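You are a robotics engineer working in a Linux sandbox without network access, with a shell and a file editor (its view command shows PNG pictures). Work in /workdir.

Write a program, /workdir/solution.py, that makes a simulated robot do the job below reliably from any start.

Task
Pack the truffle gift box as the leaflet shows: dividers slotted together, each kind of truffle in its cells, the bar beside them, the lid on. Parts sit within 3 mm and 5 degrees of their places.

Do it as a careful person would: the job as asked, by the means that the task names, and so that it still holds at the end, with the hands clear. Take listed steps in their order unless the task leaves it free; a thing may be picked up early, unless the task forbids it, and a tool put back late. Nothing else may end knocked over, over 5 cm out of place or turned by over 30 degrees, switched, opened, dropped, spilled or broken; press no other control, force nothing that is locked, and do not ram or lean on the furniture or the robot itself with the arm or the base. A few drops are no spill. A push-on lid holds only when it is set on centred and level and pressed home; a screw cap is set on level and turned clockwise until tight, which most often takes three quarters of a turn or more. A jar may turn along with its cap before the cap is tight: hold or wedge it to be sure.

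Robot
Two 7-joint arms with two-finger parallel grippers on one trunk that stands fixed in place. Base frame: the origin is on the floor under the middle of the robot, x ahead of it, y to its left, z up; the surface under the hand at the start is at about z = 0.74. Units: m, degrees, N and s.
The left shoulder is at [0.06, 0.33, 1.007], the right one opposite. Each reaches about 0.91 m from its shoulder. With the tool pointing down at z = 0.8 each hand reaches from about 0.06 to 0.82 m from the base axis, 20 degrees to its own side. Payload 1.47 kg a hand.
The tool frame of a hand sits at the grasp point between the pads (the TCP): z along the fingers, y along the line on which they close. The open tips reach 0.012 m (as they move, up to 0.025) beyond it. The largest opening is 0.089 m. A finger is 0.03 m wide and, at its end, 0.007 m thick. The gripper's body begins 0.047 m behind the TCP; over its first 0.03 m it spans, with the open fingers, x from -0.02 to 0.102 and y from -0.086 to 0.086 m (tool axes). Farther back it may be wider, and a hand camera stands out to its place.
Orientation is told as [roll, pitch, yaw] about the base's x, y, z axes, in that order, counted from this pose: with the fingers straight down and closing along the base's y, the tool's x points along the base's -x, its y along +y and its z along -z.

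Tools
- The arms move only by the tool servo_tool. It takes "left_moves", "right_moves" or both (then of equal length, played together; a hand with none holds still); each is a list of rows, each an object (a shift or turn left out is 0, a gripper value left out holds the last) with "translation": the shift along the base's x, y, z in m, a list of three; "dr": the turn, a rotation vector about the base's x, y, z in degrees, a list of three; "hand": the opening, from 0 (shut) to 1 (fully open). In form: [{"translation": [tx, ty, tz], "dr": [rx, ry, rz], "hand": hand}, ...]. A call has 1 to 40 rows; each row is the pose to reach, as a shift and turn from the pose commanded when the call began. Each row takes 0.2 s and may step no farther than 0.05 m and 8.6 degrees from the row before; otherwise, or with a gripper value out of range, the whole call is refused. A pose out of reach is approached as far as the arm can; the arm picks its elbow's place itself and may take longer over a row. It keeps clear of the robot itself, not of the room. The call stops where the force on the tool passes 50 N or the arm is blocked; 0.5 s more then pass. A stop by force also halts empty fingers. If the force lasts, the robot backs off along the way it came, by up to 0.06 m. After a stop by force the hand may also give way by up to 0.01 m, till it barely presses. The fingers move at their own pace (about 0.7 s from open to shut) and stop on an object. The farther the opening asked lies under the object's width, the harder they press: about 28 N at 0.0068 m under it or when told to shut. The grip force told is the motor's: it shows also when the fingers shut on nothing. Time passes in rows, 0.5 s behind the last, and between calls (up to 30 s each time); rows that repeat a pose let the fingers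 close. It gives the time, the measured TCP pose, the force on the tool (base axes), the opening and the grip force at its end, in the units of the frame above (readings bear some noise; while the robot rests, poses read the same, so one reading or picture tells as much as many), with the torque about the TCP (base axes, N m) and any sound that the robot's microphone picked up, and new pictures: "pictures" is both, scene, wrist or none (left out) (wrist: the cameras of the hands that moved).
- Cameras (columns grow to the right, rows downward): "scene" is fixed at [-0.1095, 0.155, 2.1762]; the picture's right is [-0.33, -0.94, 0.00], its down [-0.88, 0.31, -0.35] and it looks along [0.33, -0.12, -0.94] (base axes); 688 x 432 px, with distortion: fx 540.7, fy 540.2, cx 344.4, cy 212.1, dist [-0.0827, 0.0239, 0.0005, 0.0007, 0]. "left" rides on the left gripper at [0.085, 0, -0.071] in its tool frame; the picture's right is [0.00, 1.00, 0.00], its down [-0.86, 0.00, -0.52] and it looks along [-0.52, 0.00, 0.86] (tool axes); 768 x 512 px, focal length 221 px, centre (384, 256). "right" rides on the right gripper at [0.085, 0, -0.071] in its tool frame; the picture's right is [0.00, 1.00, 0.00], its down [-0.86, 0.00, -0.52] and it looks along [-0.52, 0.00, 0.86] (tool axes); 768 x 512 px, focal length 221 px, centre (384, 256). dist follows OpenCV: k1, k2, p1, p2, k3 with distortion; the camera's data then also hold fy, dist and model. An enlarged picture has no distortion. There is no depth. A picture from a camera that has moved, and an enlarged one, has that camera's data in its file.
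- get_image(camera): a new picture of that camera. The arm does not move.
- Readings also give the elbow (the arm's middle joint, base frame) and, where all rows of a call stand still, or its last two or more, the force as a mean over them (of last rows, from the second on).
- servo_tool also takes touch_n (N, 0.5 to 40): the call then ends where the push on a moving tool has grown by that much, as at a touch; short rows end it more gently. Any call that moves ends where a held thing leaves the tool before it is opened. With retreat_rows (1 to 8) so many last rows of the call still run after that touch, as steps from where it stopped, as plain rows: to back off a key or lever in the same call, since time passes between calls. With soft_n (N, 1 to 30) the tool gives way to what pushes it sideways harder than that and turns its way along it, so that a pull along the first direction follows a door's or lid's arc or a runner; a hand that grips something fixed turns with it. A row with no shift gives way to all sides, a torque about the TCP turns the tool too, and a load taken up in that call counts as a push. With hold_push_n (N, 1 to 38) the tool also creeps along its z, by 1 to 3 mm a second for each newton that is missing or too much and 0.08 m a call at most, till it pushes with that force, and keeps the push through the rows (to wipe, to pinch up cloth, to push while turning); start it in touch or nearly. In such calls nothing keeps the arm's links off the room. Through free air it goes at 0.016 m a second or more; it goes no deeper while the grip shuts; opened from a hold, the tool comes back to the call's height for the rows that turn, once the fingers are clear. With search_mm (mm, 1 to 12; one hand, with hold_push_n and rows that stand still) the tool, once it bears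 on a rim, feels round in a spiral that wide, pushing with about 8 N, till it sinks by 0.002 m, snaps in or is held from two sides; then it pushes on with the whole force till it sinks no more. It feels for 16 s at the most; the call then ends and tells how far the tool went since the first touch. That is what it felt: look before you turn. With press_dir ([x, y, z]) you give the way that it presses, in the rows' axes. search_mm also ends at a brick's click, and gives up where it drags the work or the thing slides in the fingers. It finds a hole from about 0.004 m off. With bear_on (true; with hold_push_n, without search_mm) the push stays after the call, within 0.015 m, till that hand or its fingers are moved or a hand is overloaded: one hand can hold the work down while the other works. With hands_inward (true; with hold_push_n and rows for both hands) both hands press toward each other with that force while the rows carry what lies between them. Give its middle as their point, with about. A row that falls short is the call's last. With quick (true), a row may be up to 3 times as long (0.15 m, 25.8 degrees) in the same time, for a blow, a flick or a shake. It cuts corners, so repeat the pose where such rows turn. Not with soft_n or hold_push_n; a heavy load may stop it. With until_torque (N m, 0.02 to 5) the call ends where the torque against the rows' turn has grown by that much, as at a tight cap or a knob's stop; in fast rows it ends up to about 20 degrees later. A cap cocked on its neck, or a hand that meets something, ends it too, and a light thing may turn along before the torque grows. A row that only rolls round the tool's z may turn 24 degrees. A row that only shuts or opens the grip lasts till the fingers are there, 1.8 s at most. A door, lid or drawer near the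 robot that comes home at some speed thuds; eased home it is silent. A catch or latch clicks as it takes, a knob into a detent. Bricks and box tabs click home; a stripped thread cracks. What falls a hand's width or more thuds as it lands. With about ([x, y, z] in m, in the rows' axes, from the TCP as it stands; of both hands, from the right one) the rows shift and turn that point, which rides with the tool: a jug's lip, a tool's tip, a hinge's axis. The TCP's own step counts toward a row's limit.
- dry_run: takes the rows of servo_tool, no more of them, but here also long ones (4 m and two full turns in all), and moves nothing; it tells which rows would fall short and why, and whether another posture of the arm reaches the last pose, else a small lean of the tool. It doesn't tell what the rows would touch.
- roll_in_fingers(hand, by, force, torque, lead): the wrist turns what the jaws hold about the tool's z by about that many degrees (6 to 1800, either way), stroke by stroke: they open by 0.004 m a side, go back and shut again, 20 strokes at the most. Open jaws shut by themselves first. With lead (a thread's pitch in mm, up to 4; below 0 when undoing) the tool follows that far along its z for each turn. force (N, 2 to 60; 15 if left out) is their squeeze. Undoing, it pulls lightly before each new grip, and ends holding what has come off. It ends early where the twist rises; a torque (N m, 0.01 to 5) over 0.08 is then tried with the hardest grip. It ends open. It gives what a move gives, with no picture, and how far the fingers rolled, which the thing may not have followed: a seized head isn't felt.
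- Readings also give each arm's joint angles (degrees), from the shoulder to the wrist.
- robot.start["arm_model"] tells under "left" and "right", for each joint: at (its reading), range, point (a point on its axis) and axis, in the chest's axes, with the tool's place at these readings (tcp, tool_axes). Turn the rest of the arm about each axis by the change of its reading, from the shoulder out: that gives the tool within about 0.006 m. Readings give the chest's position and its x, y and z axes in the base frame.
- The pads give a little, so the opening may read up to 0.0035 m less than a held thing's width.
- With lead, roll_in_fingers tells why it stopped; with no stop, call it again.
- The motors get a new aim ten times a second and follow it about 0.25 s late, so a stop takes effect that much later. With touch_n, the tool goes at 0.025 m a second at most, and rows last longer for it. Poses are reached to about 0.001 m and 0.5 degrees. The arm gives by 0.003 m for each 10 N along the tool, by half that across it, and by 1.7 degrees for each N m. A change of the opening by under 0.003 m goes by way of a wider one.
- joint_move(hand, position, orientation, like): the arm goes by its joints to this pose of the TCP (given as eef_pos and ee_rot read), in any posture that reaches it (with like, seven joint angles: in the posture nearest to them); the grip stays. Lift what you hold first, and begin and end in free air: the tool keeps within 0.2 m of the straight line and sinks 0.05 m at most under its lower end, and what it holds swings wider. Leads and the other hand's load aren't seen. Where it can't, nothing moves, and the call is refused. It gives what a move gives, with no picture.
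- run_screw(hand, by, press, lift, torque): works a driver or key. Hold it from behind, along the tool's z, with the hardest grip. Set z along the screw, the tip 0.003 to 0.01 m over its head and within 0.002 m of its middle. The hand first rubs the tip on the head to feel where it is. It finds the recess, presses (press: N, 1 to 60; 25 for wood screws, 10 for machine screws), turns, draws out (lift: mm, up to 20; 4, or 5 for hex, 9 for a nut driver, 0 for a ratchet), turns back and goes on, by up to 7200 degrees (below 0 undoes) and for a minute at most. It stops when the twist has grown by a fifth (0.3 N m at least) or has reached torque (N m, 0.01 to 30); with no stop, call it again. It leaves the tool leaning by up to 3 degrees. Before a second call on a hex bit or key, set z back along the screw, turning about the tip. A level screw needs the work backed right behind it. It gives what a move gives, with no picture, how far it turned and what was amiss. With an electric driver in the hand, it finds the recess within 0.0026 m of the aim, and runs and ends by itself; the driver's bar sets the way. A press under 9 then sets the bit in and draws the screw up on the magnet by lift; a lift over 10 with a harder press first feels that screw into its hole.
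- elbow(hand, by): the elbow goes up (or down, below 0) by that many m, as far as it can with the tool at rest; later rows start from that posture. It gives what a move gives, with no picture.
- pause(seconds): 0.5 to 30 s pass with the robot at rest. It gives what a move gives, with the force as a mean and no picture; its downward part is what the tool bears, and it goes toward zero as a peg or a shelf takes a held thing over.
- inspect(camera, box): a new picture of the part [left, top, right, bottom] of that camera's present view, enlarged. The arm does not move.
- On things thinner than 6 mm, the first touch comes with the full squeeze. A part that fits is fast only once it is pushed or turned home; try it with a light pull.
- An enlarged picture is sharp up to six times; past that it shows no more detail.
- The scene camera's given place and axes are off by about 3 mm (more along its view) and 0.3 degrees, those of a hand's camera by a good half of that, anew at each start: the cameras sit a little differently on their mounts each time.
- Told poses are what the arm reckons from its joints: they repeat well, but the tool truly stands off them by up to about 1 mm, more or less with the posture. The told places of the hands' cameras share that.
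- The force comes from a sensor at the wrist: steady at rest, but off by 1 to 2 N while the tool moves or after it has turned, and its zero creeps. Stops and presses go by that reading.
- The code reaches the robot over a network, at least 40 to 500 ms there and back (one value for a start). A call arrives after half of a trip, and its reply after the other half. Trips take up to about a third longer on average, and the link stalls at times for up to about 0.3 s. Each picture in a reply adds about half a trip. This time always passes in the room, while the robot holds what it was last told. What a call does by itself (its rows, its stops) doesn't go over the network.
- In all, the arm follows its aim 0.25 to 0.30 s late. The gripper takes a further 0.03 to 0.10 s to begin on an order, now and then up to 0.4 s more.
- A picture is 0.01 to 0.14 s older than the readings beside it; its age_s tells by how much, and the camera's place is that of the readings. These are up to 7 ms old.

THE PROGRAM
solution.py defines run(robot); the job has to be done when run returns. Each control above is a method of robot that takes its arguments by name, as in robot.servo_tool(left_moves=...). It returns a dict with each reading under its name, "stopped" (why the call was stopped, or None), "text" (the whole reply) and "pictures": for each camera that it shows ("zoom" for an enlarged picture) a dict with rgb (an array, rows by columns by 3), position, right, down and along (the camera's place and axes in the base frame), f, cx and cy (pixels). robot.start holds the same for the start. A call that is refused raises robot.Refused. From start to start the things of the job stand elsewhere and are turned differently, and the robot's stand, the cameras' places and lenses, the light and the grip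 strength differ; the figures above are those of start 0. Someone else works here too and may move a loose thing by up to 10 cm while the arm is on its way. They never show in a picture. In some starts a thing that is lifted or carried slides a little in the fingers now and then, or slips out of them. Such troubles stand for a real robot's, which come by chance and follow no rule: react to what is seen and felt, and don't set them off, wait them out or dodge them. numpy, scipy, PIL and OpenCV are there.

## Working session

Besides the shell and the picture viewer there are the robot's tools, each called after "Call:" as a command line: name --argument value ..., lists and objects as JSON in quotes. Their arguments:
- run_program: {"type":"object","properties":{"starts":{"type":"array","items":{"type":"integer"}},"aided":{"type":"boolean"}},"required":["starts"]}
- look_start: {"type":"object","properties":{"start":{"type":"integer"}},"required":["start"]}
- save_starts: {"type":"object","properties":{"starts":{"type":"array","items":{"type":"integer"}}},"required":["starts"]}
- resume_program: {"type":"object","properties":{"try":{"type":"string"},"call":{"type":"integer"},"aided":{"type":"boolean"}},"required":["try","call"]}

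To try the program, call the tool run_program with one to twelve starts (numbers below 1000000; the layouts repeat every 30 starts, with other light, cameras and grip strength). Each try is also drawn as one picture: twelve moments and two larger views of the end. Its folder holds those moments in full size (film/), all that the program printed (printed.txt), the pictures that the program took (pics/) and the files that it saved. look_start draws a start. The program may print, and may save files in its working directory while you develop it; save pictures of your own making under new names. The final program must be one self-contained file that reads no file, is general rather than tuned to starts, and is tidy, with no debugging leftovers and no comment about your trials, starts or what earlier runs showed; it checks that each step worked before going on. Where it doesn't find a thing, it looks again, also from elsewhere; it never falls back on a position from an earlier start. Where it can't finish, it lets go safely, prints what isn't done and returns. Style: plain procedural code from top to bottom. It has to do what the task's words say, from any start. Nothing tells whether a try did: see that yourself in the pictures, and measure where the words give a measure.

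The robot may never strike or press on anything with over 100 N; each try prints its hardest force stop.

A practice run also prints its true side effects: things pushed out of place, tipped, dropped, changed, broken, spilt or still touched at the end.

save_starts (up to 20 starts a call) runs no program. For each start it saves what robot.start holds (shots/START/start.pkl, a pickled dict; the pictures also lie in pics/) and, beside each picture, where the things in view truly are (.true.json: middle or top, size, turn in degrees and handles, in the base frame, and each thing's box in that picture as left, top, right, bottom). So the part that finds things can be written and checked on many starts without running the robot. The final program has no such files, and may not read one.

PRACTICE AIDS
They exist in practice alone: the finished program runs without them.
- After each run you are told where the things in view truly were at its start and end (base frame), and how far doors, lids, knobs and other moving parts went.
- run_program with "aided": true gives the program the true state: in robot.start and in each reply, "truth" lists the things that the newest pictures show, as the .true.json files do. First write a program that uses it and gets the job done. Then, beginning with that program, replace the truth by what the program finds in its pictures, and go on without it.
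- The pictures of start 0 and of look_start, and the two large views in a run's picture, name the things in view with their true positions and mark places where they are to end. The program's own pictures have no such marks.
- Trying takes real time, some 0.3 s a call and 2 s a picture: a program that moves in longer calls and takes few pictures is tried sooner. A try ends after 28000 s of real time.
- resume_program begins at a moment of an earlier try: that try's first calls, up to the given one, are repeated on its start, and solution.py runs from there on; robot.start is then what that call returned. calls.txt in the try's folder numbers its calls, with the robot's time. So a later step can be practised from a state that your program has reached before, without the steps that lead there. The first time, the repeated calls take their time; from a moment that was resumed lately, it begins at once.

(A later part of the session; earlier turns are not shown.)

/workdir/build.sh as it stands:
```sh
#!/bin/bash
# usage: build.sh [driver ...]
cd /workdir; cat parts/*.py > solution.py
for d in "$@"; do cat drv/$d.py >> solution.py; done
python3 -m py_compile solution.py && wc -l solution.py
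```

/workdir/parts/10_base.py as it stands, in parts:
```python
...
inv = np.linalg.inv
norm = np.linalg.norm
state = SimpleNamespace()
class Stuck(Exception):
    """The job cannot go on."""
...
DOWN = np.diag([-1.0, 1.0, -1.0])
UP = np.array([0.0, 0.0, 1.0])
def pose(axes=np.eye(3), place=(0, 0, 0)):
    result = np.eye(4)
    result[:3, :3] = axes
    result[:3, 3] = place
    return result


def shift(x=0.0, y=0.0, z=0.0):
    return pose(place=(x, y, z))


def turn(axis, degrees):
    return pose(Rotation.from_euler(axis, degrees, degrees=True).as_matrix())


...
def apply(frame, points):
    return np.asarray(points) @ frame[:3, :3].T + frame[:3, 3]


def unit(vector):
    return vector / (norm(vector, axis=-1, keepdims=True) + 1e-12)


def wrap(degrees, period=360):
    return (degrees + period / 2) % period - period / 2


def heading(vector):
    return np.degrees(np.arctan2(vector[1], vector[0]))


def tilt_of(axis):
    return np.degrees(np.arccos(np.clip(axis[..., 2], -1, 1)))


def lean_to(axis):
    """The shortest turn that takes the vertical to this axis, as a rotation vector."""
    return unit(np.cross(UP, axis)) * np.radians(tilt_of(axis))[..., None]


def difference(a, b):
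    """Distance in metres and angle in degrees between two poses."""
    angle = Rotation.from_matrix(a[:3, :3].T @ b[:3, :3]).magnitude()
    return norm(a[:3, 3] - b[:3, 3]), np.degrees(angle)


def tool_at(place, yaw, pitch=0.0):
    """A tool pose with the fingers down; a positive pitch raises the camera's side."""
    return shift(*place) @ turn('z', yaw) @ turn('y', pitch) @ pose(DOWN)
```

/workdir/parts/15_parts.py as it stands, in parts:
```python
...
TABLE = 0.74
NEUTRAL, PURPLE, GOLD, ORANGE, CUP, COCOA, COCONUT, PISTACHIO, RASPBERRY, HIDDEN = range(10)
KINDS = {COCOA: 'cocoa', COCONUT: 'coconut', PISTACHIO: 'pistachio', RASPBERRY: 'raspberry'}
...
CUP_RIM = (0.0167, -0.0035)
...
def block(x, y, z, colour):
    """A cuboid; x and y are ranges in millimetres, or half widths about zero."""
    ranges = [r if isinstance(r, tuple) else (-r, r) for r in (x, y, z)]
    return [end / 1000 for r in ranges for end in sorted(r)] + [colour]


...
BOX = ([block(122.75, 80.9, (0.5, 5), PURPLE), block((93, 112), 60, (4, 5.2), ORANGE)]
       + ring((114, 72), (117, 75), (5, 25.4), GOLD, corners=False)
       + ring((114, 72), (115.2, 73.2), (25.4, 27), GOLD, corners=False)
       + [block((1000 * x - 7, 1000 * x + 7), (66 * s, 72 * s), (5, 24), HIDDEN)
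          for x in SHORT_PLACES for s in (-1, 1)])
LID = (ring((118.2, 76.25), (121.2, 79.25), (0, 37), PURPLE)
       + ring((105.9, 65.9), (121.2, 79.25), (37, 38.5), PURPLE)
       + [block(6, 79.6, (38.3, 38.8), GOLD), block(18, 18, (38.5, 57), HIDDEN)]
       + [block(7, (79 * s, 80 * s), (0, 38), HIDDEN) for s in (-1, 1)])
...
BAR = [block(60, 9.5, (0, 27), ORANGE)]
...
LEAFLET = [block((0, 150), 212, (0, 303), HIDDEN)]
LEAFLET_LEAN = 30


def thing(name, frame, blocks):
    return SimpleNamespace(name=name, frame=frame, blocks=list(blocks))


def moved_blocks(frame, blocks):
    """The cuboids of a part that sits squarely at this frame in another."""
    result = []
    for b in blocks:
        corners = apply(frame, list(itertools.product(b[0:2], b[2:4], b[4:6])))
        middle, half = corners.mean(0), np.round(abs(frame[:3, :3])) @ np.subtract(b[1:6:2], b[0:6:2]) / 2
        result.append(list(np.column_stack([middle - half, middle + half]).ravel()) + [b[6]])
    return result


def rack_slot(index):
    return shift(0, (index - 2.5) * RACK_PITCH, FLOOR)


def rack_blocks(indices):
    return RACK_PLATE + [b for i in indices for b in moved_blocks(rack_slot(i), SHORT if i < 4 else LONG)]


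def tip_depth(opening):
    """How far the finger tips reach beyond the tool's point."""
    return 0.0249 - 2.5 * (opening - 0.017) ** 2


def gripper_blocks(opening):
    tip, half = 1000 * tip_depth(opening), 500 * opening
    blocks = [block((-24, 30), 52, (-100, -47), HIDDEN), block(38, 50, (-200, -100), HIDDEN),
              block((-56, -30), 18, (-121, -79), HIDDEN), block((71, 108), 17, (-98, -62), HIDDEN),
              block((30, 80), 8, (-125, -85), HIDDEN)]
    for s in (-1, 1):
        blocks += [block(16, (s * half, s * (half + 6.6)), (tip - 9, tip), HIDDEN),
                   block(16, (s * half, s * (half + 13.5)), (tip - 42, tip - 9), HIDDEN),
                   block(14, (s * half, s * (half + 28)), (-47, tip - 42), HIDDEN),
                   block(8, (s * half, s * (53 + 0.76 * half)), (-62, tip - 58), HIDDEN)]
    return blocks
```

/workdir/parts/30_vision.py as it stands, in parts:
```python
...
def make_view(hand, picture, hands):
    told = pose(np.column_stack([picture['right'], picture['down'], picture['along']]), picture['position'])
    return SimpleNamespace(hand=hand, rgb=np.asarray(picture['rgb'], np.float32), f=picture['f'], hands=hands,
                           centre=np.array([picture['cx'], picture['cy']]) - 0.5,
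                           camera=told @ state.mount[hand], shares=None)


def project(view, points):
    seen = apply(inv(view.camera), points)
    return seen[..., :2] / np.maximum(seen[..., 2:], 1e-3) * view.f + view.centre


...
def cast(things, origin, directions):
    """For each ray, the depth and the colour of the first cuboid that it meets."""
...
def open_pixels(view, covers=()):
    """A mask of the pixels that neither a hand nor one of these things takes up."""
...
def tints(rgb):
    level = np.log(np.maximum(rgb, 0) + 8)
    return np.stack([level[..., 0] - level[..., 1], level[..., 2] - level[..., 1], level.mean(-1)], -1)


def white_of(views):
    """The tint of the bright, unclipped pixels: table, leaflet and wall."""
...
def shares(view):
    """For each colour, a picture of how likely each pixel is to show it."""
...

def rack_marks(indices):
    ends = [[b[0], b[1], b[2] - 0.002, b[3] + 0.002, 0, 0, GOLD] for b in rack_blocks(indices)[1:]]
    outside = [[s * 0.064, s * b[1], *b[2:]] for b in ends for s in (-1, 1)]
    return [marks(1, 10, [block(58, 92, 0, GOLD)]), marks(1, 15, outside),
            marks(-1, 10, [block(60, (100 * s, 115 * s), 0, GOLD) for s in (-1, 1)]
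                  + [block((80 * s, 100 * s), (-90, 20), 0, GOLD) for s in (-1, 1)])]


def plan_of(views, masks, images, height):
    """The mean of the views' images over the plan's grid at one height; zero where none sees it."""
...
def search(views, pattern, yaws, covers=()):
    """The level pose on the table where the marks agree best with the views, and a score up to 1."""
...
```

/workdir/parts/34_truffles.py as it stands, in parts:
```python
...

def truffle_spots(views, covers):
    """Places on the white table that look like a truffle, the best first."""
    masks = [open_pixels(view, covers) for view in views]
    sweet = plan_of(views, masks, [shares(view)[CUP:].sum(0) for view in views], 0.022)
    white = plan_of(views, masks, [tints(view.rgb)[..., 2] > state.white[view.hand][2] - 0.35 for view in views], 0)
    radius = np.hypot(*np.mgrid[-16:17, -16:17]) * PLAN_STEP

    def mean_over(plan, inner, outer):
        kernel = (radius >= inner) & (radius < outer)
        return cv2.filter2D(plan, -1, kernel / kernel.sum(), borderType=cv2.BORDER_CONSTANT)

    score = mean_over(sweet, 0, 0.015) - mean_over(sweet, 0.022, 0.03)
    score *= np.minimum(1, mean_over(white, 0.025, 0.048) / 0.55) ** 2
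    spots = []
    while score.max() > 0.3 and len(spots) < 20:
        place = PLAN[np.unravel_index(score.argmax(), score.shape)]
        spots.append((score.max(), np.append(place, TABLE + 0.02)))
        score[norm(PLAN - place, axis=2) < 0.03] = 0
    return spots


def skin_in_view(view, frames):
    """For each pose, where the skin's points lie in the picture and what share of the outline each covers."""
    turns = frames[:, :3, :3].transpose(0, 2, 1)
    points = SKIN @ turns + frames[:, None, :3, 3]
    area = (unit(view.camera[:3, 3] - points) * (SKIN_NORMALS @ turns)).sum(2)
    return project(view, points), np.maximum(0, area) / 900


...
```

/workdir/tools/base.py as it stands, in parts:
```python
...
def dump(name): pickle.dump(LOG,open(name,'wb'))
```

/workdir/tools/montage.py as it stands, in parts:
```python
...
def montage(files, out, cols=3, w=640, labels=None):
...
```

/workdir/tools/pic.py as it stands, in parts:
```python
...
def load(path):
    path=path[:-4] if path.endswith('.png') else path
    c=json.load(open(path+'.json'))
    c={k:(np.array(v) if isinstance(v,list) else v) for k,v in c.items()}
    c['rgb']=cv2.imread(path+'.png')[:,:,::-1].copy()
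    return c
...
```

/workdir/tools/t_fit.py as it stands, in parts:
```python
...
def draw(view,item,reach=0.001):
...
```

```bash
cd /workdir && python3 - <<'E'
s=open('parts/34_truffles.py').read()
a=s.index('def truffle_spots'); b=s.index('def skin_in_view')
s=s[:a]+'''def truffle_spots(views, covers):
    """Places on the white table that look like a truffle, as (score, place, kind), the best first."""
    masks = [open_pixels(view, covers) for view in views]
    plans = {c: plan_of(views, masks, [shares(view)[c] for view in views], 0.022) for c in (CUP, *KINDS)}
    white = plan_of(views, masks, [tints(view.rgb)[..., 2] > state.white[view.hand][2] - 0.35 for view in views], 0)
    radius = np.hypot(*np.mgrid[-16:17, -16:17]) * PLAN_STEP

    def mean_over(plan, inner, outer):
        kernel = (radius >= inner) & (radius < outer)
        return cv2.filter2D(plan, -1, kernel / kernel.sum(), borderType=cv2.BORDER_CONSTANT)

    standout = {c: mean_over(plan, 0, 0.015) - mean_over(plan, 0.022, 0.03) for c, plan in plans.items()}
    score = sum(standout.values()) * np.minimum(1, mean_over(white, 0.025, 0.048) / 0.55) ** 2
    spots = []
    while score.max() > 0.3 and len(spots) < 24:
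        cell = np.unravel_index(score.argmax(), score.shape)
        spots.append((score[cell], np.append(PLAN[cell], TABLE + 0.02), max(KINDS, key=lambda k: standout[k][cell])))
        score[norm(PLAN - PLAN[cell], axis=2) < 0.03] = 0
    return spots


'''+s[b:]
open('parts/34_truffles.py','w').write(s)
s=open('parts/15_parts.py').read()
s=s.replace('''def thing(name, frame, blocks):
    return SimpleNamespace(name=name, frame=frame, blocks=list(blocks))
''','''def thing(name, frame, blocks, **more):
    return SimpleNamespace(name=name, frame=frame, blocks=list(blocks), **more)


def corners_of(blocks):
    return np.array([corner for b in blocks for corner in itertools.product(b[0:2], b[2:4], b[4:6])])
''').replace("corners = apply(frame, list(itertools.product(b[0:2], b[2:4], b[4:6])))","corners = apply(frame, corners_of([b]))")
s=s.replace("LEAFLET_LEAN = 30\n","LEAFLET_LEAN = 30\nWALL = [block((215, 400), 1500, (0, 1000), HIDDEN)]\nTRUFFLE = [block(16.5, 16.5, (-17, 15), HIDDEN)]\n")
s=s.replace("block(38, 50, (-200, -100), HIDDEN)","block(45, 50, (-280, -100), HIDDEN)")
open('parts/15_parts.py','w').write(s)
E
cat > parts/20_motion.py <<'E'


# ---------------------------------------------------------------- moving the arms

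HANDS = ('left', 'right')
OTHER = {'left': 'right', 'right': 'left'}
SHOULDER = {'left': np.array([0.06, 0.33, 1.007]), 'right': np.array([0.06, -0.33, 1.007])}
FULL_OPENING = 0.0888


def reading(hand, name):
    return np.array(state.reply[f'{hand}_{name}'])


def width(hand):
    return float(reading(hand, 'width'))


def tool(hand):
    axes = Rotation.from_euler('xyz', reading(hand, 'ee_rot'), degrees=True).as_matrix()
    return pose(axes @ DOWN, reading(hand, 'eef_pos'))


def gripper(hand):
    return thing('hand', tool(hand), gripper_blocks(width(hand)))


def bearing(hand, place):
    return heading(place - SHOULDER[hand])


def yaw_and_lean(frame):
    lean = lean_to(-frame[:3, 2])
    upright = Rotation.from_rotvec(-lean).as_matrix() @ frame[:3, :3] @ DOWN
    return heading(upright[:, 0]), lean


def wrist_angle(hand, frame):
    """The tool's yaw counted from one stop of the last joint; the other stop is near 360."""
    return (yaw_and_lean(frame)[0] - bearing(hand, frame[:3, 3])) % 360


def within_reach(hand, frame):
    along = frame[:3, 2]
    arm = frame[:3, 3] - 0.247 * along - SHOULDER[hand]
    stretch = np.hypot(arm @ along, norm(np.cross(arm, along)) - 0.076)
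    return 0.14 < stretch < 0.64 and frame[0, 3] > 0.22 and 25 < wrist_angle(hand, frame) < 335


def effort(hand, start, goal):
    """How much turning, in degrees, the way between two tool poses takes."""
    leaning = np.degrees(norm(yaw_and_lean(goal)[1] - yaw_and_lean(start)[1]))
    return abs(wrist_angle(hand, goal) - wrist_angle(hand, start)) + leaning


def path(hand, start, goal, step):
    """Poses along the straight line, turning the way that keeps the last joint off its stops."""
    lean0, lean1 = yaw_and_lean(start)[1], yaw_and_lean(goal)[1]
    wrist0, wrist1 = wrist_angle(hand, start), wrist_angle(hand, goal)
    swing = wrap(bearing(hand, goal[:3, 3]) - bearing(hand, start[:3, 3]))
    turning = np.hypot(wrist1 - wrist0 + swing, np.degrees(norm(lean1 - lean0)))
    count = int(max(norm(goal[:3, 3] - start[:3, 3]) / step, turning / 7.5)) + 1
    poses = []
    for part in np.arange(1, count + 1) / count:
        axes = Rotation.from_rotvec(lean0 + part * (lean1 - lean0)).as_matrix()
        yaw = yaw_and_lean(start)[0] + part * (wrist1 - wrist0 + swing)
        poses.append(pose(axes, start[:3, 3] + part * (goal[:3, 3] - start[:3, 3])) @ tool_at((0, 0, 0), yaw))
    return poses


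def rows_for(hand, poses):
    start, rows, last = state.aim[hand], [], np.zeros(3)
    for p in poses:
        turned = Rotation.from_matrix(p[:3, :3] @ start[:3, :3].T).as_rotvec(degrees=True)
        last = min(turned, turned - 360 * unit(turned), key=lambda option: norm(option - last))
        rows.append({'translation': (p[:3, 3] - start[:3, 3]).tolist(), 'dr': last.tolist()})
    return rows


def servo(hand, poses, opening=None, **options):
    """Plays the poses and keeps track of the commanded one; True if the last was reached."""
    rows, start, aim = rows_for(hand, poses), state.aim[hand][:3, 3], poses[-1].copy()
    if opening is not None:
        for row in rows:
            row['hand'] = float(np.clip(opening / FULL_OPENING, 0, 1))
    state.reply = state.robot.servo_tool(**{hand + '_moves': rows}, **options)
    now = tool(hand)
    if state.reply['stopped']:
        line = unit(aim[:3, 3] - start)
        aim[:3, 3] = start + line * (line @ (now[:3, 3] - start))
    elif norm(aim[:3, 3] - start) > 0.1:
        aim[:3, 3] += 0.25 * (now[:3, 3] - aim[:3, 3])
    distance, angle = difference(now, aim)
    on_course = distance < 0.004 and angle < 2.5
    state.aim[hand] = aim if on_course else now
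    if state.held[hand]:
        state.held[hand].frame = now @ state.held[hand].grip
    return on_course and not state.reply['stopped']


def play(hand, poses, opening=None, **options):
    poses = poses + poses[-1:]
    return all(servo(hand, poses[first:first + 36], opening, **options) for first in range(0, len(poses), 36))


def move(hand, goal, step=0.015, **options):
    return play(hand, path(hand, state.aim[hand], goal, step), **options)


def set_fingers(hand, opening):
    servo(hand, [state.aim[hand]] * 2, opening)
    return width(hand)


def can_follow(hand, poses):
    rows = rows_for(hand, poses)[::-1][::1 + len(poses) // 30][::-1]
    return 'every row is in reach' in state.robot.dry_run(**{hand + '_moves': rows})['text']


def take_posture(hand, goal):
    """Goes to a pose in free air with the elbow up, in the plane of the arm."""
    joint = wrist_angle(hand, goal) - 180
    swing = bearing(hand, goal[:3, 3])
    like = [-swing, -15, 0, 110, 0, 80, joint] if hand == 'left' else [swing, -15, 0, 110, 0, 80, -joint]
    angles = Rotation.from_matrix(goal[:3, :3] @ DOWN).as_euler('xyz', degrees=True)
    state.reply = state.robot.joint_move(hand=hand, position=goal[:3, 3].tolist(),
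                                         orientation=angles.tolist(), like=[float(j) for j in like])
    state.aim[hand] = tool(hand)
E
cat > parts/25_routes.py <<'E'


# ---------------------------------------------------------------- keeping clear of things

def surface_points(blocks):
    points = []
    for b in blocks:
        sizes = np.subtract(b[1:6:2], b[0:6:2])
        counts = (sizes / max(0.006, 0.4 * sizes.min())).astype(int) + 2
        grid = np.indices(counts).reshape(3, -1).T / (counts - 1)
        points.append(b[0:6:2] + sizes * grid[(grid % 1 == 0).any(1)])
    return np.vstack(points)


def outline_of(hand, opening=None):
    """Points on the gripper and on what it holds, in the tool's frame."""
    points, held = surface_points(gripper_blocks(width(hand) if opening is None else opening)), state.held[hand]
    return np.vstack([points, apply(held.grip, surface_points(held.blocks))]) if held else points


def obstacles(hand, but=()):
    things = [item for item in state.things if all(item is not other for other in (state.held[hand], *but))]
    return things + [gripper(OTHER[hand])]


def clearance(frame, outline, things, floor=TABLE):
    """The least gap, up to 0.05 m, between an outline at this pose and the things or the floor."""
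    points = apply(frame, outline)
    gap = min(0.05, points[:, 2].min() - floor)
    for item in things:
        local, extent = apply(inv(item.frame), points), np.array(item.blocks)
        low, high = extent[:, 0:6:2], extent[:, 1:6:2]
        local = local[((local > low.min(0) - max(gap, 0)) & (local < high.max(0) + max(gap, 0))).all(1)]
        if len(local) and item.name == 'truffle':
            gap = min(gap, norm(local, axis=1).min() - CUP_RIM[0])
        elif len(local):
            beyond = np.maximum(low - local[:, None], local[:, None] - high)
            extra = 0.03 if item.name == 'hand' else 0
            gap = min(gap, (norm(np.maximum(beyond, 0), axis=2) + np.minimum(beyond.max(2), 0)).min() - extra)
    return gap


def routes(hand, start, goal):
    """Ways between two tool poses: straight, then higher and farther back toward the robot."""
    yield path(hand, start, goal, 0.035)
    for back, lift in itertools.product((0, 0.06, 0.13, 0.2, 0.3), (0, 0.03, 0.07, 0.15, 0.25)):
        corners = [start.copy(), goal.copy()]
        for corner in corners:
            corner[0, 3] = min(corner[0, 3], max(0.28, start[0, 3] - back, goal[0, 3] - back))
            corner[2, 3] = max(start[2, 3], goal[2, 3]) + lift
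        if all(within_reach(hand, corner) for corner in corners):
            stops = [start] + corners + [goal]
            yield [p for a, b in zip(stops, stops[1:]) for p in path(hand, a, b, 0.035)]


def travel(hand, goal, opening=None, then=()):
    """Goes to a pose by a clear way, high enough for things that were moved; False if there is none.

    The poses in `then` must be in reach from there.
    """
    start, things = state.aim[hand], obstacles(hand)
    outline = outline_of(hand, max(width(hand), opening or 0))
    ends = [(end, clearance(end, outline, things, TABLE + 0.045)) for end in (start, goal)]
    refusals = 0
    for poses in routes(hand, start, goal):
        needed = [min(0.025, *[gap + 0.25 * norm(p[:3, 3] - end[:3, 3]) for end, gap in ends]) - 0.004 for p in poses]
        if all(clearance(p, outline, things, TABLE + 0.045) > need for p, need in zip(poses, needed)):
            if can_follow(hand, poses + list(then)):
                return play(hand, poses, opening)
            refusals += 1
            if refusals == 3:
                break
    return False
E
cat > parts/40_looking.py <<'E'


# ---------------------------------------------------------------- looking

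CUBE = corners_of([block(1000, 1000, 1000, HIDDEN)])
PARKING = {'left': tool_at((0.38, 0.47, 1.12), 270), 'right': tool_at((0.38, -0.42, 1.12), 270)}
SURVEY = {'left': [tool_at((0.55, 0.45, 1.15), 270), tool_at((0.52, 0.22, 1.15), 270)],
          'right': [tool_at((0.46, -0.22, 1.15), 340), tool_at((0.62, -0.22, 1.15), 340),
                    tool_at((0.52, 0.02, 1.15), 0)]}


def take_view(hand, window):
    picture = state.robot.inspect(camera=hand, box=[int(edge) for edge in window])['pictures']['zoom']
    return make_view(hand, picture, [gripper(h) for h in HANDS])


def snap(hand, points):
    """A picture enlarged to these points."""
    lens = state.lens[hand]
    size = np.array(lens.rgb.shape[1::-1])
    pixels = np.clip(project(lens, apply(inv(tool(hand)), points)), 0, size)
    low, high = pixels.min(0) - 6, pixels.max(0) + 6
    half = np.array([3, 2]) * int(np.clip(((high - low) / [6, 4]).max() + 1, 22, size[0] // 6))
    middle = np.clip((low + high) // 2, half, size - half)
    return take_view(hand, [*(middle - half), *(middle + half)])


def extent_of(item, margin=0.0):
    corners = corners_of(item.blocks)
    return apply(item.frame, np.where(CUBE < 0, corners.min(0) - margin, corners.max(0) + margin))


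def share_in_sight(hand, frame, points, things):
    """The share of the points that this hand's camera would see, clear of its fingers, from a tool pose."""
    eye = (frame @ state.lens[hand].camera)[:3, 3]
    x, y, z = ((points - eye) @ frame[:3, :3]).T
    depth, _ = cast(things, eye, points - eye)
    return np.mean((x < 0.28 * z) & (x > -0.68 * z) & (abs(y) < 1.1 * z) & (depth > 0.9))


def look_from(hand, points, offset, opening=None):
    """Brings the camera to about this offset from the points, and takes a picture of them."""
    middle, things, outline = points.mean(0), obstacles(hand), outline_of(hand, opening)
    tall = [item for item in things if item.name in ('leaflet', 'hand')]
    mount = state.lens[hand].camera[:3, 3]
    homeward = unit((SHOULDER[hand] + [0.25, 0, 0] - middle) * [1, 1, 0]) + 0.5 * UP
    options = []
    yaws = yaw_and_lean(state.aim[hand])[0] + np.arange(0, 360, 15)
    for back, pitch, yaw in itertools.product((0, 0.04, 0.08, 0.14, 0.2), (0, 15, 30, -15), yaws):
        frame = tool_at(middle + offset + back * homeward, yaw, -pitch) @ shift(*-mount)
        if within_reach(hand, frame):
            cost = effort(hand, state.aim[hand], frame) + 2 * abs(pitch) + 1500 * back
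            options.append((cost + 600 * (1 - share_in_sight(hand, frame, points, tall)), frame))
    tried = 0
    for _, frame in sorted(options, key=lambda option: option[0]):
        if tried < 6 and clearance(frame, outline, things, TABLE + 0.045) > 0.02:
            tried += 1
            if travel(hand, frame, opening):
                return snap(hand, points)
    raise Stuck(f'the {hand} hand finds no place to look from')


def park(hand):
    if difference(state.aim[hand], PARKING[hand])[0] > 0.01 and not travel(hand, PARKING[hand]):
        raise Stuck(f'the {hand} hand finds no way back')


def survey():
    """Pictures of the whole table from both hands."""
    views = []
    for hand in HANDS:
        park(OTHER[hand])
        for frame in SURVEY[hand]:
            if travel(hand, frame):
                views.append(take_view(hand, [192, 20, 576, 276]))
    return views
E
cat > parts/50_job.py <<'E'


# ---------------------------------------------------------------- the job

def begin(robot):
    state.robot, state.reply, state.things = robot, robot.start, []
    state.aim = {hand: tool(hand) for hand in HANDS}
    state.held = dict.fromkeys(HANDS)
    state.mount = {hand: np.eye(4) for hand in HANDS}
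    state.lens = {hand: make_view(hand, robot.start['pictures'][hand], []) for hand in HANDS}
    for hand in HANDS:
        state.lens[hand].camera = inv(tool(hand)) @ state.lens[hand].camera
        move(hand, shift(z=1.15 - state.aim[hand][2, 3]) @ state.aim[hand], step=0.04, opening=0.01)
    for hand in HANDS:
        take_posture(hand, PARKING[hand])


def find_things():
    views = survey()
    state.white = {hand: white_of([view for view in views if view.hand == hand]) for hand in HANDS}
    _, foot = search(views, LEAFLET_MARKS, [0])
    state.things = [thing('leaflet', foot @ turn('y', LEAFLET_LEAN), LEAFLET), thing('wall', foot, WALL)]
    for name, blocks, pattern in (('box', BOX, BOX_MARKS), ('rack', rack_blocks(range(6)), rack_marks(range(6))),
                                  ('lid', LID, LID_MARKS), ('bar', BAR, BAR_MARKS)):
        score, frame = search(views, pattern, range(0, 360, 4), state.things)
        item = thing(name, frame, blocks, marks=pattern)
        state.things.append(item)
        setattr(state, name, item)
    spots = truffle_spots(views, state.things)
    heap = np.median([place for _, place, _ in spots[:8]], 0)
    spots.sort(key=lambda spot: -spot[0] * np.exp(-(norm(spot[1] - heap) / 0.4) ** 2))
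    state.things += [thing('truffle', shift(*place), TRUFFLE, kind=kind, cell=None) for _, place, kind in spots[:12]]


def calibrate(hand):
    """Finds how the camera sits on this hand, from pictures of the box with the hand turned all ways."""
    park(OTHER[hand])
    middle = state.box.frame[:3, 3]
    views = []
    for wrist, aside, height in ((300, 0.05, 0.27), (210, -0.05, 0.3), (120, 0.06, 0.24), (40, -0.04, 0.3), (90, -0.08, 0.2)):
        frame = tool_at(middle + height * UP, bearing(hand, middle) + wrist) @ shift(-0.06, aside, 0.071)
        frame[0, 3] = min(frame[0, 3], state.things[0].frame[0, 3] - 0.06)
        if within_reach(hand, frame) and clearance(frame, outline_of(hand), obstacles(hand)) > 0.02 and travel(hand, frame):
            views.append(snap(hand, extent_of(state.box, 0.01)))
    return fit(views, state.box, mount_spread=ROUGH_MOUNT), len(views)
E
cat > drv/dev.py <<'E'


import pickle, time, copy
np.set_printoptions(suppress=True, linewidth=160, precision=4)
LOG = []
def dev_show(tag, h):
    r = state.reply
    print(tag, r[h+'_eef_pos'], r[h+'_ee_rot'], 'F', r[h+'_wrist_force'], 'w', r[h+'_width'], r[h+'_grip_force'], 'j', np.round(r[h+'_joint angles']).astype(int).tolist(), r['stopped'] or '')
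def mm(f):
    return '(%.1f %.1f %.1f | %.1f %.1f %.1f)' % (*(f[:3, 3] * 1000), *Rotation.from_matrix(f[:3, :3]).as_rotvec(degrees=True))
def plain(ns): return {k: copy.deepcopy(v) for k, v in vars(ns).items() if k not in ('marks', 'shares', 'rgb', 'hands')}
_take_view = take_view
def take_view(hand, window):
    v = _take_view(hand, window)
    v.index = len(LOG)
    LOG.append(dict(view=plain(v), rgb=cv2.imencode('.jpg', v.rgb.astype(np.uint8), [1, 97])[1], hands=[plain(h) for h in v.hands], things=[plain(t) for t in state.things], white=copy.deepcopy(getattr(state, 'white', None)), time=state.reply['time']))
    return v
_fit = fit
def fit(views, item, *a, **k):
    f0 = item.frame
    q = _fit(views, item, *a, **k)
    print('  fit', item.name, [v.index for v in views], '%.2f' % q, mm(inv(f0) @ item.frame))
    for v in views:
        LOG[v.index].setdefault('fits', []).append((plain(item), v.camera.copy(), [plain(t) for t in state.things if t is not item]))
    return q
def dev_dump():
    pickle.dump(LOG, open('log.pkl', 'wb'))
def dev_save_state():
    pickle.dump({k: v for k, v in vars(state).items() if k not in ('robot', 'reply')}, open('state.pkl', 'wb'))
def dev_load_state(robot, path):
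    vars(state).update(pickle.load(open(path, 'rb'))); state.robot = robot; state.reply = robot.start
E
cat > drv/e3.py <<'E'
def run(robot):
    try:
        begin(robot); find_things()
        for h in ('left','right'):
            print(h, calibrate(h), mm(state.mount[h]), mm(state.box.frame), 't', state.reply['time'], time.process_time())
        v = look_from('right', extent_of(state.box), np.array([-0.17,-0.2,0.2])); dev_show('obs','right')
        V = [look_from('left', extent_of(state.rack), np.array(o)) for o in ((-0.08,0,0.25),(0,0.1,0.2))]
        fit(V, state.rack); print(mm(state.rack.frame))
        V = [look_from('left', extent_of(state.lid), np.array(o)) for o in ((-0.06,0,0.3),(0,0.1,0.25))]
        fit(V, state.lid); print(mm(state.lid.frame))
        dev_save_state()
    finally:
        dev_dump()
E
./build.sh dev e3
```

```text
878 solution.py
```

Call:
run_program --starts '[0]'

```text
start 0: the program ran to its end; ended at 111 s after 70 calls; force stops 0; side effects: none; picture: runs/012_start0/film.png
truly, at the start (base frame, m): gift box middle [0.428, 0.042, 0.753], turned -92.0 degrees; short card divider middle [0.529, 0.298, 0.755], turned -71.0 degrees; short card divider middle [0.56, 0.308, 0.755], turned -71.0 degrees; short card divider middle [0.591, 0.319, 0.755], turned -71.0 degrees; short card divider middle [0.623, 0.329, 0.755], turned -71.0 degrees; long card divider middle [0.654, 0.339, 0.755], turned -71.0 degrees; long card divider middle [0.685, 0.349, 0.755], turned -71.0 degrees; cocoa truffle middle [0.303, -0.117, 0.756], turned 0.0 degrees; cocoa truffle middle [0.407, -0.174, 0.762], turned 47.0 degrees; cocoa truffle middle [0.475, -0.153, 0.762], turned 3.0 degrees; coconut truffle middle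 [0.276, -0.238, 0.756], turned -112.0 degrees; coconut truffle middle [0.397, -0.263, 0.762], turned 150.0 degrees; coconut truffle middle [0.47, -0.237, 0.762], turned 22.0 degrees; pistachio truffle middle [0.295, -0.357, 0.76], turned 22.0 degrees; pistachio truffle middle [0.405, -0.317, 0.762], turned -90.0 degrees; pistachio truffle middle [0.469, -0.317, 0.762], turned -90.0 degrees
truly, at the end (base frame, m): gift box middle [0.428, 0.042, 0.753], turned -92.0 degrees; short card divider middle [0.529, 0.298, 0.755], turned -71.0 degrees; short card divider middle [0.56, 0.308, 0.755], turned -71.0 degrees; short card divider middle [0.591, 0.319, 0.755], turned -71.0 degrees; short card divider middle [0.623, 0.329, 0.755], turned -71.0 degrees; long card divider middle [0.654, 0.339, 0.755], turned -71.0 degrees; long card divider middle [0.685, 0.349, 0.755], turned -71.0 degrees; cocoa truffle middle [0.303, -0.117, 0.756], turned 0.0 degrees; cocoa truffle middle [0.407, -0.174, 0.762], turned 47.0 degrees; cocoa truffle middle [0.475, -0.153, 0.762], turned 3.0 degrees; coconut truffle middle [0.276, -0.238, 0.756], turned -112.0 degrees; coconut truffle middle [0.397, -0.263, 0.762], turned 150.0 degrees; coconut truffle middle [0.47, -0.237, 0.762], turned 22.0 degrees; pistachio truffle middle [0.469, -0.317, 0.762], turned -90.0 degrees; raspberry truffle middle [0.481, -0.369, 0.762], turned -179.0 degrees; wrapped chocolate bar middle [0.625, -0.289, 0.754], turned -119.0 degrees
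  fit box [5, 6, 7, 8, 9] 0.95 (-1.0 1.5 -0.1 | 0.0 -0.1 -0.3)
left (np.float64(0.9483707151925519), 5) (0.2 -0.0 -2.9 | 0.1 0.1 0.1) (427.5 41.0 739.9 | -0.1 -0.1 -92.3) t 62.5 12.933811297
  fit box [10, 11, 12, 13, 14] 0.91 (-0.3 -0.4 -0.0 | 0.2 -0.1 0.1)
right (np.float64(0.9084308188785801), 5) (0.1 2.7 -0.4 | 0.2 -0.2 0.1) (427.2 41.3 739.9 | -0.1 -0.4 -92.2) t 91.3 14.99070645
obs [0.2727, -0.0918, 0.9551] [0.3, -30.0, 75.3] F [-1.5, -1.1, 0.9] w 0.0104 0.0 j [28, -50, 11, 166, 39, 46, 118] 
  fit rack [16, 17] 0.90 (-1.0 0.9 0.5 | 0.1 -0.1 0.7)
(606.6 323.2 740.5 | 0.1 -0.1 -71.3)
  fit lid [18, 19] 0.95 (1.9 1.2 0.8 | -0.1 0.1 2.0)
(367.6 326.7 740.8 | -0.2 -0.0 98.0)
```

```bash
cd /workdir && head -c 900 runs/012_start0/calls.txt; echo; tail -n 3 runs/012_start0/calls.txt | cut -c1-200; ls runs/012_start0 runs/012_start0/pics | head -20; du -sh runs; df -h . | tail -1
cat > tools/see.py <<'E'
# usage: see.py RUN cols width i j k ...   (draws logged views with their fits)
exec(open('tools/dev.py').read())
def load_log(run): return pickle.load(open(glob.glob(f'/workdir/runs/{run}*/log.pkl')[0],'rb'))
def log_view(e):
    v=SimpleNamespace(**e['view']); v.rgb=cv2.imdecode(e['rgb'],1).astype(np.float32); v.shares=None
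    v.hands=[SimpleNamespace(**h) for h in e['hands']]; state.things=[SimpleNamespace(**t) for t in e['things']]; state.white=e['white']
    return v
if __name__=='__main__':
    L=load_log(sys.argv[1]); ims=[]
    for a in sys.argv[4:]:
        e=L[int(a.rstrip('r'))]; v=log_view(e); im=np.ascontiguousarray(v.rgb.astype(np.uint8)[:,:,::-1])
        if not a.endswith('r'):
            for it,cam,others in {f[0]['name']:f for f in e.get('fits',[])}.values():
                v.camera=cam; state.things=[SimpleNamespace(**t) for t in others]; im=draw(v,SimpleNamespace(**it),0.0005,im)
            for f in e.get('truffles',[])[-1:]:
                im=draw_truffle(v,f)
        ims.append(im)
    montage(ims,'view/a.png',int(sys.argv[2]),int(sys.argv[3]),sys.argv[4:])
E
python3 tools/see.py 012 3 640 5 9 12 15 16 17
```

```text
1 1.7 s servo_tool
2 3.2 s servo_tool
3 8.4 s joint_move
4 11.2 s joint_move
5 11.4 s dry_run
6 13.5 s servo_tool
7 13.8 s inspect
8 14.1 s dry_run
9 16.4 s servo_tool
10 16.7 s inspect
11 17.0 s dry_run
12 19.9 s servo_tool
13 20.1 s dry_run
14 23.1 s servo_tool
15 23.4 s inspect
16 23.7 s dry_run
17 25.8 s servo_tool
18 26.1 s inspect
19 26.4 s dry_run
20 28.9 s servo_tool
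21 29.2 s inspect
22 39.8 s dry_run
23 43.5 s servo_tool
24 43.8 s dry_run
25 48.0 s servo_tool
26 48.2 s inspect
27 48.6 s dry_run
28 51.9 s servo_tool
29 52.1 s inspect
30 52.5 s dry_run
31 55.8 s servo_tool
32 56.1 s inspect
33 56.5 s dry_run
34 59.6 s servo_tool
35 59.8 s inspect
36 60.2 s dry_run
37 62.5 s servo_tool
38 62.8 s inspect
39 65.0 s dry_run
40 72.0 s servo_tool
41 72.2 s dry_run
42 76.5 s servo_tool
43 76.8 s inspect
44 77.1 s dry_run
45 80.7 s servo_tool
46 80.9 s inspect
47 81.3 s dry_run
48 84.7 s
68 108.6 s dry_run
69 110.4 s servo_tool
70 110.6 s inspect
runs/012_start0:
calls.txt
film
film.png
log.pkl
pics
printed.txt
solution.py
state.pkl

runs/012_start0/pics:
000_left.json
000_left.png
000_right.json
000_right.png
000_scene.json
000_scene.png
009_zoom.json
009_zoom.png
012_zoom.json
947M	runs
/dev/vda        252G  2.5G   79G   4% /
```

View /workdir/view/a.png

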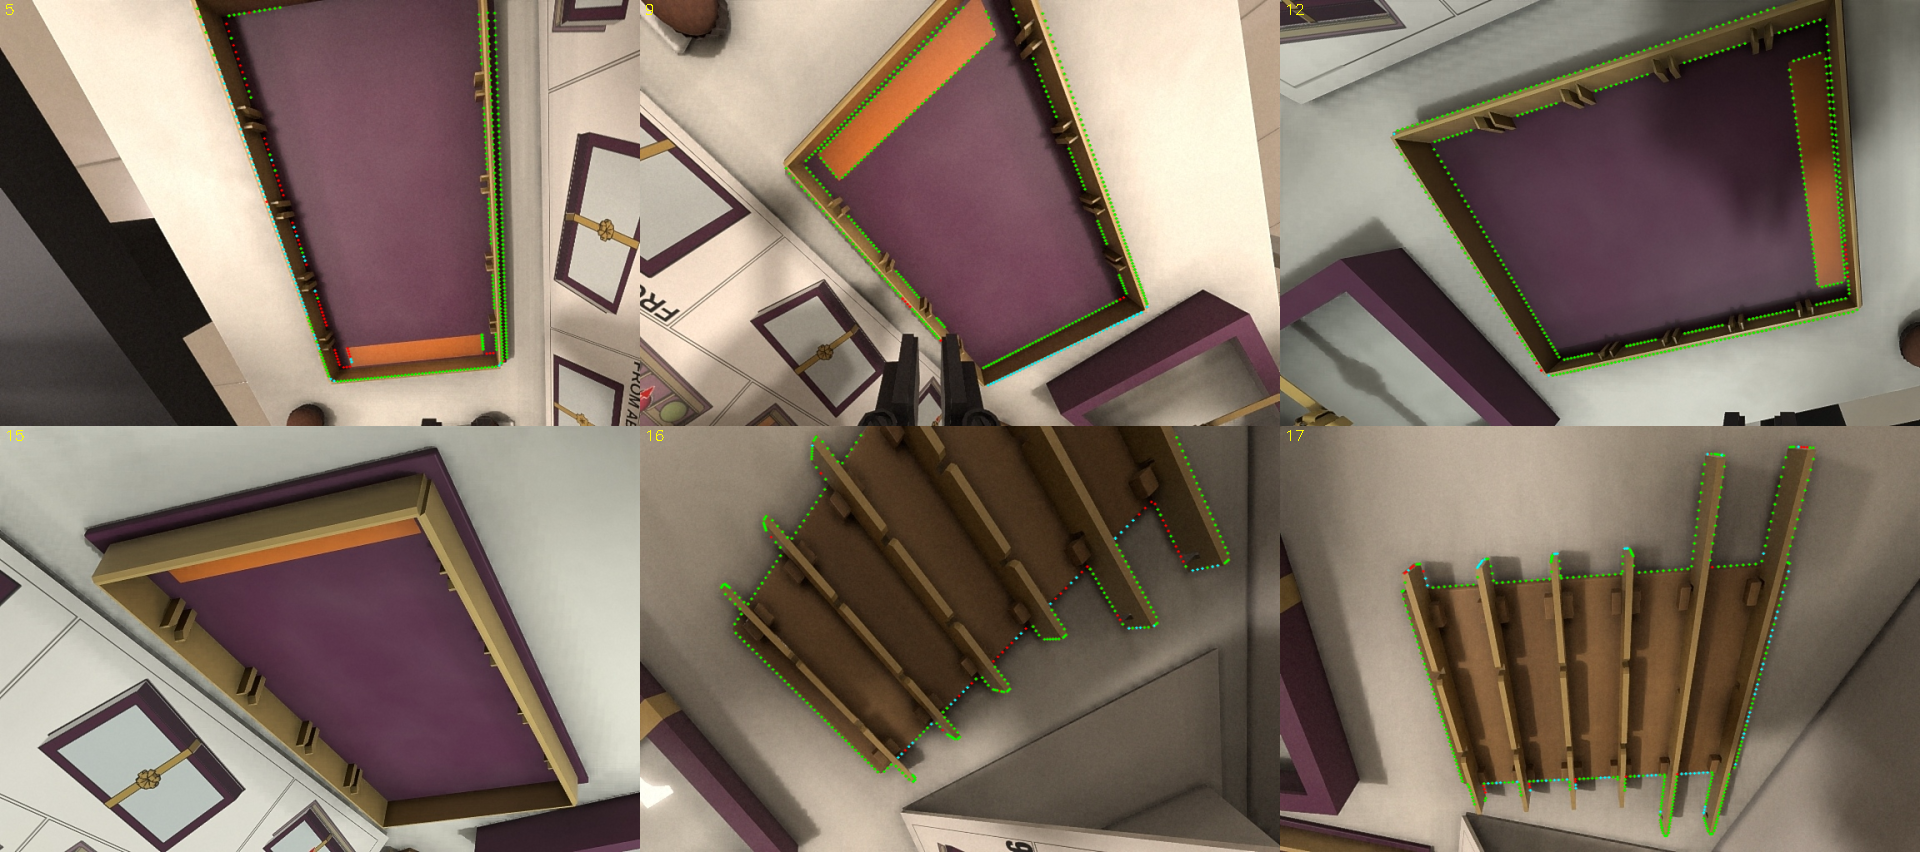

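```bash
cd /workdir && cat >> parts/40_looking.py <<'E'


def look_again(item, hand):
    """Seeks a thing that is not where it was: first near there, then on the whole table."""
    around = item.frame[:3, 3] + CUBE * [0.15, 0.15, 0]
    covers = [other for other in state.things if other.name == 'leaflet' or other in state.held.values()]
    for attempt in range(2):
        views = survey() if attempt else [look_from(hand, around, offset) for offset in ([-0.1, 0.08, 0.38], [-0.1, -0.08, 0.38])]
        score, frame = search(views, item.marks, range(0, 360, 4), covers)
        if score > 0.6:
            item.frame = frame
            if fit(views, item) > 0.4:
                return
    raise Stuck(f'the {item.name} is nowhere to be seen')


def locate(item, hand):
    """Measures a thing on the table from two sides."""
    for _ in range(3):
        before = item.frame
        views = [look_from(hand, extent_of(item, 0.01), offset) for offset in ([-0.07, -0.05, 0.24], [-0.03, 0.06, 0.22])]
        if fit(views, item) > 0.6:
            return
        item.frame = before
        look_again(item, hand)
    raise Stuck(f'the {item.name} cannot be measured')
E
cat > parts/45_handling.py <<'E'


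# ---------------------------------------------------------------- picking and placing

def backed(frame, distance):
    return frame @ shift(z=-distance)


def raised(frame, height):
    return shift(z=height) @ frame


def lower(hand, goal, force):
    """Goes to the goal unless it touches first; returns how far the tool stayed short of it."""
    way = unit(goal[:3, 3] - state.aim[hand][:3, 3])
    move(hand, goal, step=0.004, touch_n=force)
    return float((goal[:3, 3] - tool(hand)[:3, 3]) @ way)


def take_hold(hand, item):
    item.grip = inv(tool(hand)) @ item.frame
    state.held[hand] = item


def let_go(hand, opening):
    state.held[hand] = None
    set_fingers(hand, opening)


def approach(hand, base, grips, opening, height):
    """Brings the open hand over the first grip on this thing that is free; returns that grip."""
    outline, things = outline_of(hand, opening), obstacles(hand, but=[base])
    for grip in grips:
        goal = base.frame @ grip
        over = backed(goal, height)
        if all(within_reach(hand, p) and clearance(p, outline, things) > 0.001 for p in (goal, over)):
            if travel(hand, over, opening, then=[goal]):
                return grip
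    raise Stuck(f'the {hand} hand cannot get at the {base.name}')


def still_there(hand, item):
    """A last look from over the grip; True if the thing has hardly moved."""
    before = item.frame
    if fit([snap(hand, extent_of(item, 0.01))], item, ON_TABLE * 0.5, reach=0.004) < 0.55:
        item.frame = before
        locate(item, hand)
        return False
    return difference(before, item.frame)[0] < 0.005


def line_up(hand, item, hover, spread):
    """Carries the held thing to a pose over the box, and measures both there with both cameras."""
    box, observer = state.box, OTHER[hand]
    for _ in range(5):
        if not travel(hand, box.frame @ hover @ inv(item.grip)):
            raise Stuck(f'there is no way to the box with the {item.name}')
        both = np.vstack([extent_of(box), extent_of(item, 0.01)])
        views = [snap(hand, both), snap(observer, both)]
        before = box.frame
        if fit(views, box) < 0.5:
            box.frame = before
            raise Stuck('box lost')
        if fit(views, item, spread) < 0.5:
            return False
        take_hold(hand, item)
        distance, angle = difference(item.frame, box.frame @ hover)
        if distance < 0.005 and angle < 2:
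            return True
    return False
E
cat > parts/52_dividers.py <<'E'


# ---------------------------------------------------------------- dividers

DIVIDER_OPENING = 0.013
HELD_DIVIDER = SPREAD * [3, 0.4, 2, 0.7, 3, 0.4]


def divider_seats(index):
    """Where a divider belongs in the box; a short one fits either way round."""
    if index < 4:
        return [shift(SHORT_PLACES[index], 0, FLOOR) @ turn('z', yaw) for yaw in (90, -90)]
    return [shift(LONG_MIDDLE, LONG_PLACES[index - 4], FLOOR)]


def divider_grips(index):
    along = 0 if index < 4 else COLUMNS[2] - LONG_MIDDLE
    return [shift(along, 0, DIVIDER_HEIGHT - 0.005) @ turn('x', roll) @ tool_at((0, 0, tip_depth(0.003) - 0.005), yaw)
            for roll in sorted(range(-24, 25, 3), key=abs) for yaw in (0, 180)]


def seat_for(hand, seats, grip, outline):
    """The seat that this grip can serve with the least turning, or None."""
    things = [item for item in obstacles(hand) if item.name in ('leaflet', 'wall')]
    goals = [(seat, state.box.frame @ seat @ grip) for seat in seats]
    usable = [(effort(hand, state.aim[hand], goal), i) for i, (seat, goal) in enumerate(goals)
              if within_reach(hand, goal) and within_reach(hand, raised(goal, 0.05)) and clearance(goal, outline, things) > 0.005]
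    return seats[min(usable)[1]] if usable else None


def pick_divider(hand, index):
    rack, slot, outline = state.rack, rack_slot(index), outline_of(hand, DIVIDER_OPENING)
    for _ in range(4):
        grips = [slot @ grip for grip in divider_grips(index) if seat_for(hand, divider_seats(index), grip, outline) is not None]
        grips.sort(key=lambda grip: 50 * tilt_of(-grip[:3, 2]) + effort(hand, state.aim[hand], rack.frame @ grip))
        grip = approach(hand, rack, grips, DIVIDER_OPENING, 0.035)
        if not still_there(hand, rack):
            continue
        goal = rack.frame @ grip
        move(hand, backed(goal, 0.016))
        if lower(hand, goal, 5) < 0.002 and set_fingers(hand, 0) > 0.001:
            divider = thing('divider', rack.frame @ slot, SHORT if index < 4 else LONG)
            take_hold(hand, divider)
            divider.grip = inv(divider_grips(index)[0 if abs(wrap(yaw_and_lean(inv(slot) @ grip)[0])) < 90 else 1])
            state.things.append(divider)
            rack.blocks, rack.marks = rack_blocks(range(index + 1, 6)), rack_marks(range(index + 1, 6))
            move(hand, raised(goal, 0.03), step=0.006)
            return divider
        set_fingers(hand, DIVIDER_OPENING)
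        move(hand, backed(goal, 0.035))
    raise Stuck('a divider cannot be taken from the rack')


def insert_divider(hand, index, divider):
    box = state.box
    seat = seat_for(hand, divider_seats(index), inv(divider.grip), outline_of(hand))
    for along, across in ((0, 0), (0, 0), (0.001, 0), (-0.001, 0), (0, 0.0012), (0, -0.0012)):
        if not line_up(hand, divider, seat @ shift(0, 0.014, 0.036), HELD_DIVIDER):
            return False
        goal = box.frame @ seat @ shift(along, across) @ inv(divider.grip)
        move(hand, raised(goal, 0.026), step=0.006)
        left_over = lower(hand, raised(goal, -0.002), 8) - 0.002
        print('left over', left_over, reading(hand, 'wrist_force'), reading(hand, 'ft_torque'), state.reply['stopped'])
        if left_over < 0.0015:
            let_go(hand, DIVIDER_OPENING)
            move(hand, raised(goal, 0.04))
            divider.frame = box.frame @ seat
            both = extent_of(box)
            views = [snap(hand, both), snap(OTHER[hand], both)]
            fit(views, box)
            divider.frame = box.frame @ seat
            fit(views, divider, HELD_DIVIDER * [1, 3, 1, 3, 1, 3])
            state.things = [item for item in state.things if item is not divider]
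            box.blocks += moved_blocks(seat, divider.blocks)
            return True
        move(hand, raised(goal, 0.036), step=0.006)
    return False


def watch_box(hand):
    side = 1 if hand == 'left' else -1
    look_from(hand, extent_of(state.box), np.array([-0.16, 0.24 * side, 0.2]), opening=0.004)
E
cat >> drv/dev.py <<'E'
class Counter:
    def __init__(self, robot, n=0): self.__dict__.update(r=robot, n=n)
    def __getattr__(self, name):
        a = getattr(self.r, name)
        if not callable(a) or name == 'Refused': return a
        def call(*x, **k):
            self.n += 1; out = a(*x, **k)
            if name == 'dry_run' and 'every row is in reach' not in out['text']: print('  dry:', out['text'][:170])
            if name == 'servo_tool' and out['stopped'] and 'touch_n' not in k: print('  STOP', self.n, out['stopped'])
            return out
        return call
def mark(tag):
    print('==', tag, 'call', state.robot.n, 't', state.reply['time'], 'cpu %.0f' % time.process_time())
    pickle.dump({k: v for k, v in vars(state).items() if k not in ('robot', 'reply')}, open('state_%d.pkl' % state.robot.n, 'wb'))
def resume(robot, run, call):
    import glob
    d = glob.glob(f'/workdir/runs/{run}*')[0]
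    f = glob.glob(d + f'/state_{call}.pkl') or [d + '/state.pkl']
    saved = pickle.load(open(f[0], 'rb'))
    vars(state).update(saved); state.robot = Counter(robot, call); state.reply = robot.start
    if 'left_eef_pos' not in robot.start: state.reply = state.robot.pause(seconds=0.5)
E
cat > drv/e4.py <<'E'
def run(robot):
    try:
        resume(robot, '012', 70)
        watch_box('right')
        for i in range(6):
            mark(f'divider {i}')
            d = pick_divider('left', i); dev_show('picked', 'left')
            if not insert_divider('left', i, d): break
        mark('done')
    finally:
        dev_dump()
E
sed -i 's/^def rack_marks(indices):/def rack_marks(indices):/; s/marks(1, 10, \[block(58, 92, 0, GOLD)\]), marks(1, 15, outside),/marks(1, 10, [block(58, 92, 0, GOLD)]), marks(1, 15, outside or RACK_PLATE),/' parts/30_vision.py
./build.sh dev e4
```

```text
1075 solution.py
```

Call:
resume_program --try "012_start0" --call 70

```text
start 0: the program crashed; ended at 124 s after 10 calls; force stops 0; side effects: gb short0 is still touched; picture: runs/013_start0/film.png
truly, at the start (base frame, m): gift box middle [0.428, 0.042, 0.753], turned -92.0 degrees; short card divider middle [0.529, 0.298, 0.755], turned -71.0 degrees; short card divider middle [0.56, 0.308, 0.755], turned -71.0 degrees; short card divider middle [0.591, 0.319, 0.755], turned -71.0 degrees; short card divider middle [0.623, 0.329, 0.755], turned -71.0 degrees; long card divider middle [0.654, 0.339, 0.755], turned -71.0 degrees; long card divider middle [0.685, 0.349, 0.755], turned -71.0 degrees; cocoa truffle middle [0.303, -0.117, 0.756], turned 0.0 degrees; cocoa truffle middle [0.407, -0.174, 0.762], turned 47.0 degrees; cocoa truffle middle [0.475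, -0.153, 0.762], turned 3.0 degrees; coconut truffle middle [0.276, -0.238, 0.756], turned -112.0 degrees; coconut truffle middle [0.397, -0.263, 0.762], turned 150.0 degrees; coconut truffle middle [0.47, -0.237, 0.762], turned 22.0 degrees; pistachio truffle middle [0.295, -0.357, 0.76], turned 22.0 degrees; pistachio truffle middle [0.405, -0.317, 0.762], turned -90.0 degrees; pistachio truffle middle [0.469, -0.317, 0.762], turned -90.0 degrees
truly, at the end (base frame, m): gift box middle [0.428, 0.042, 0.753], turned -92.0 degrees; short card divider middle [0.529, 0.297, 0.785], turned -72.0 degrees; short card divider middle [0.56, 0.308, 0.755], turned -71.0 degrees; short card divider middle [0.591, 0.319, 0.755], turned -71.0 degrees; short card divider middle [0.623, 0.329, 0.755], turned -71.0 degrees; long card divider middle [0.654, 0.339, 0.755], turned -71.0 degrees; long card divider middle [0.685, 0.349, 0.755], turned -71.0 degrees; cocoa truffle middle [0.303, -0.117, 0.756], turned 0.0 degrees; cocoa truffle middle [0.407, -0.174, 0.762], turned 47.0 degrees; cocoa truffle middle [0.475, -0.153, 0.762], turned 3.0 degrees; coconut truffle middle [0.276, -0.238, 0.756], turned -112.0 degrees; coconut truffle middle [0.397, -0.263, 0.762], turned 150.0 degrees; coconut truffle middle [0.47, -0.237, 0.762], turned 22.0 degrees; pistachio truffle middle [0.469, -0.317, 0.762], turned -90.0 degrees; raspberry truffle middle [0.481, -0.369, 0.762], turned -179.0 degrees; wrapped chocolate bar middle [0.625, -0.289, 0.754], turned -119.0 degrees
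== divider 0 call 73 t 112.6 cpu 1
  fit rack [1] 0.90 (-0.4 0.2 -0.7 | -0.1 -0.1 -0.1)
picked [0.5285, 0.2975, 0.8099] [-0.2, 0.2, 108.4] F [0.2, 0.0, -0.3] w 0.0028 24.9 j [15, 14, -11, 128, 4, 38, -71] 
Traceback (most recent call last):
  File "solution.py", line 1072, in run
    if not insert_divider('left', i, d): break
           ~~~~~~~~~~~~~~^^^^^^^^^^^^^^
  File "solution.py", line 988, in insert_divider
    if not line_up(hand, divider, seat @ shift(0, 0.014, 0.036), HELD_DIVIDER):
                                  ~~~~~^~~~~~~~~~~~~~~~~~~~~~~~
ValueError: matmul: Input operand 0 does not have enough dimensions (has 0, gufunc core with signature (n?,k),(k,m?)->(n?,m?) requires 1)
```

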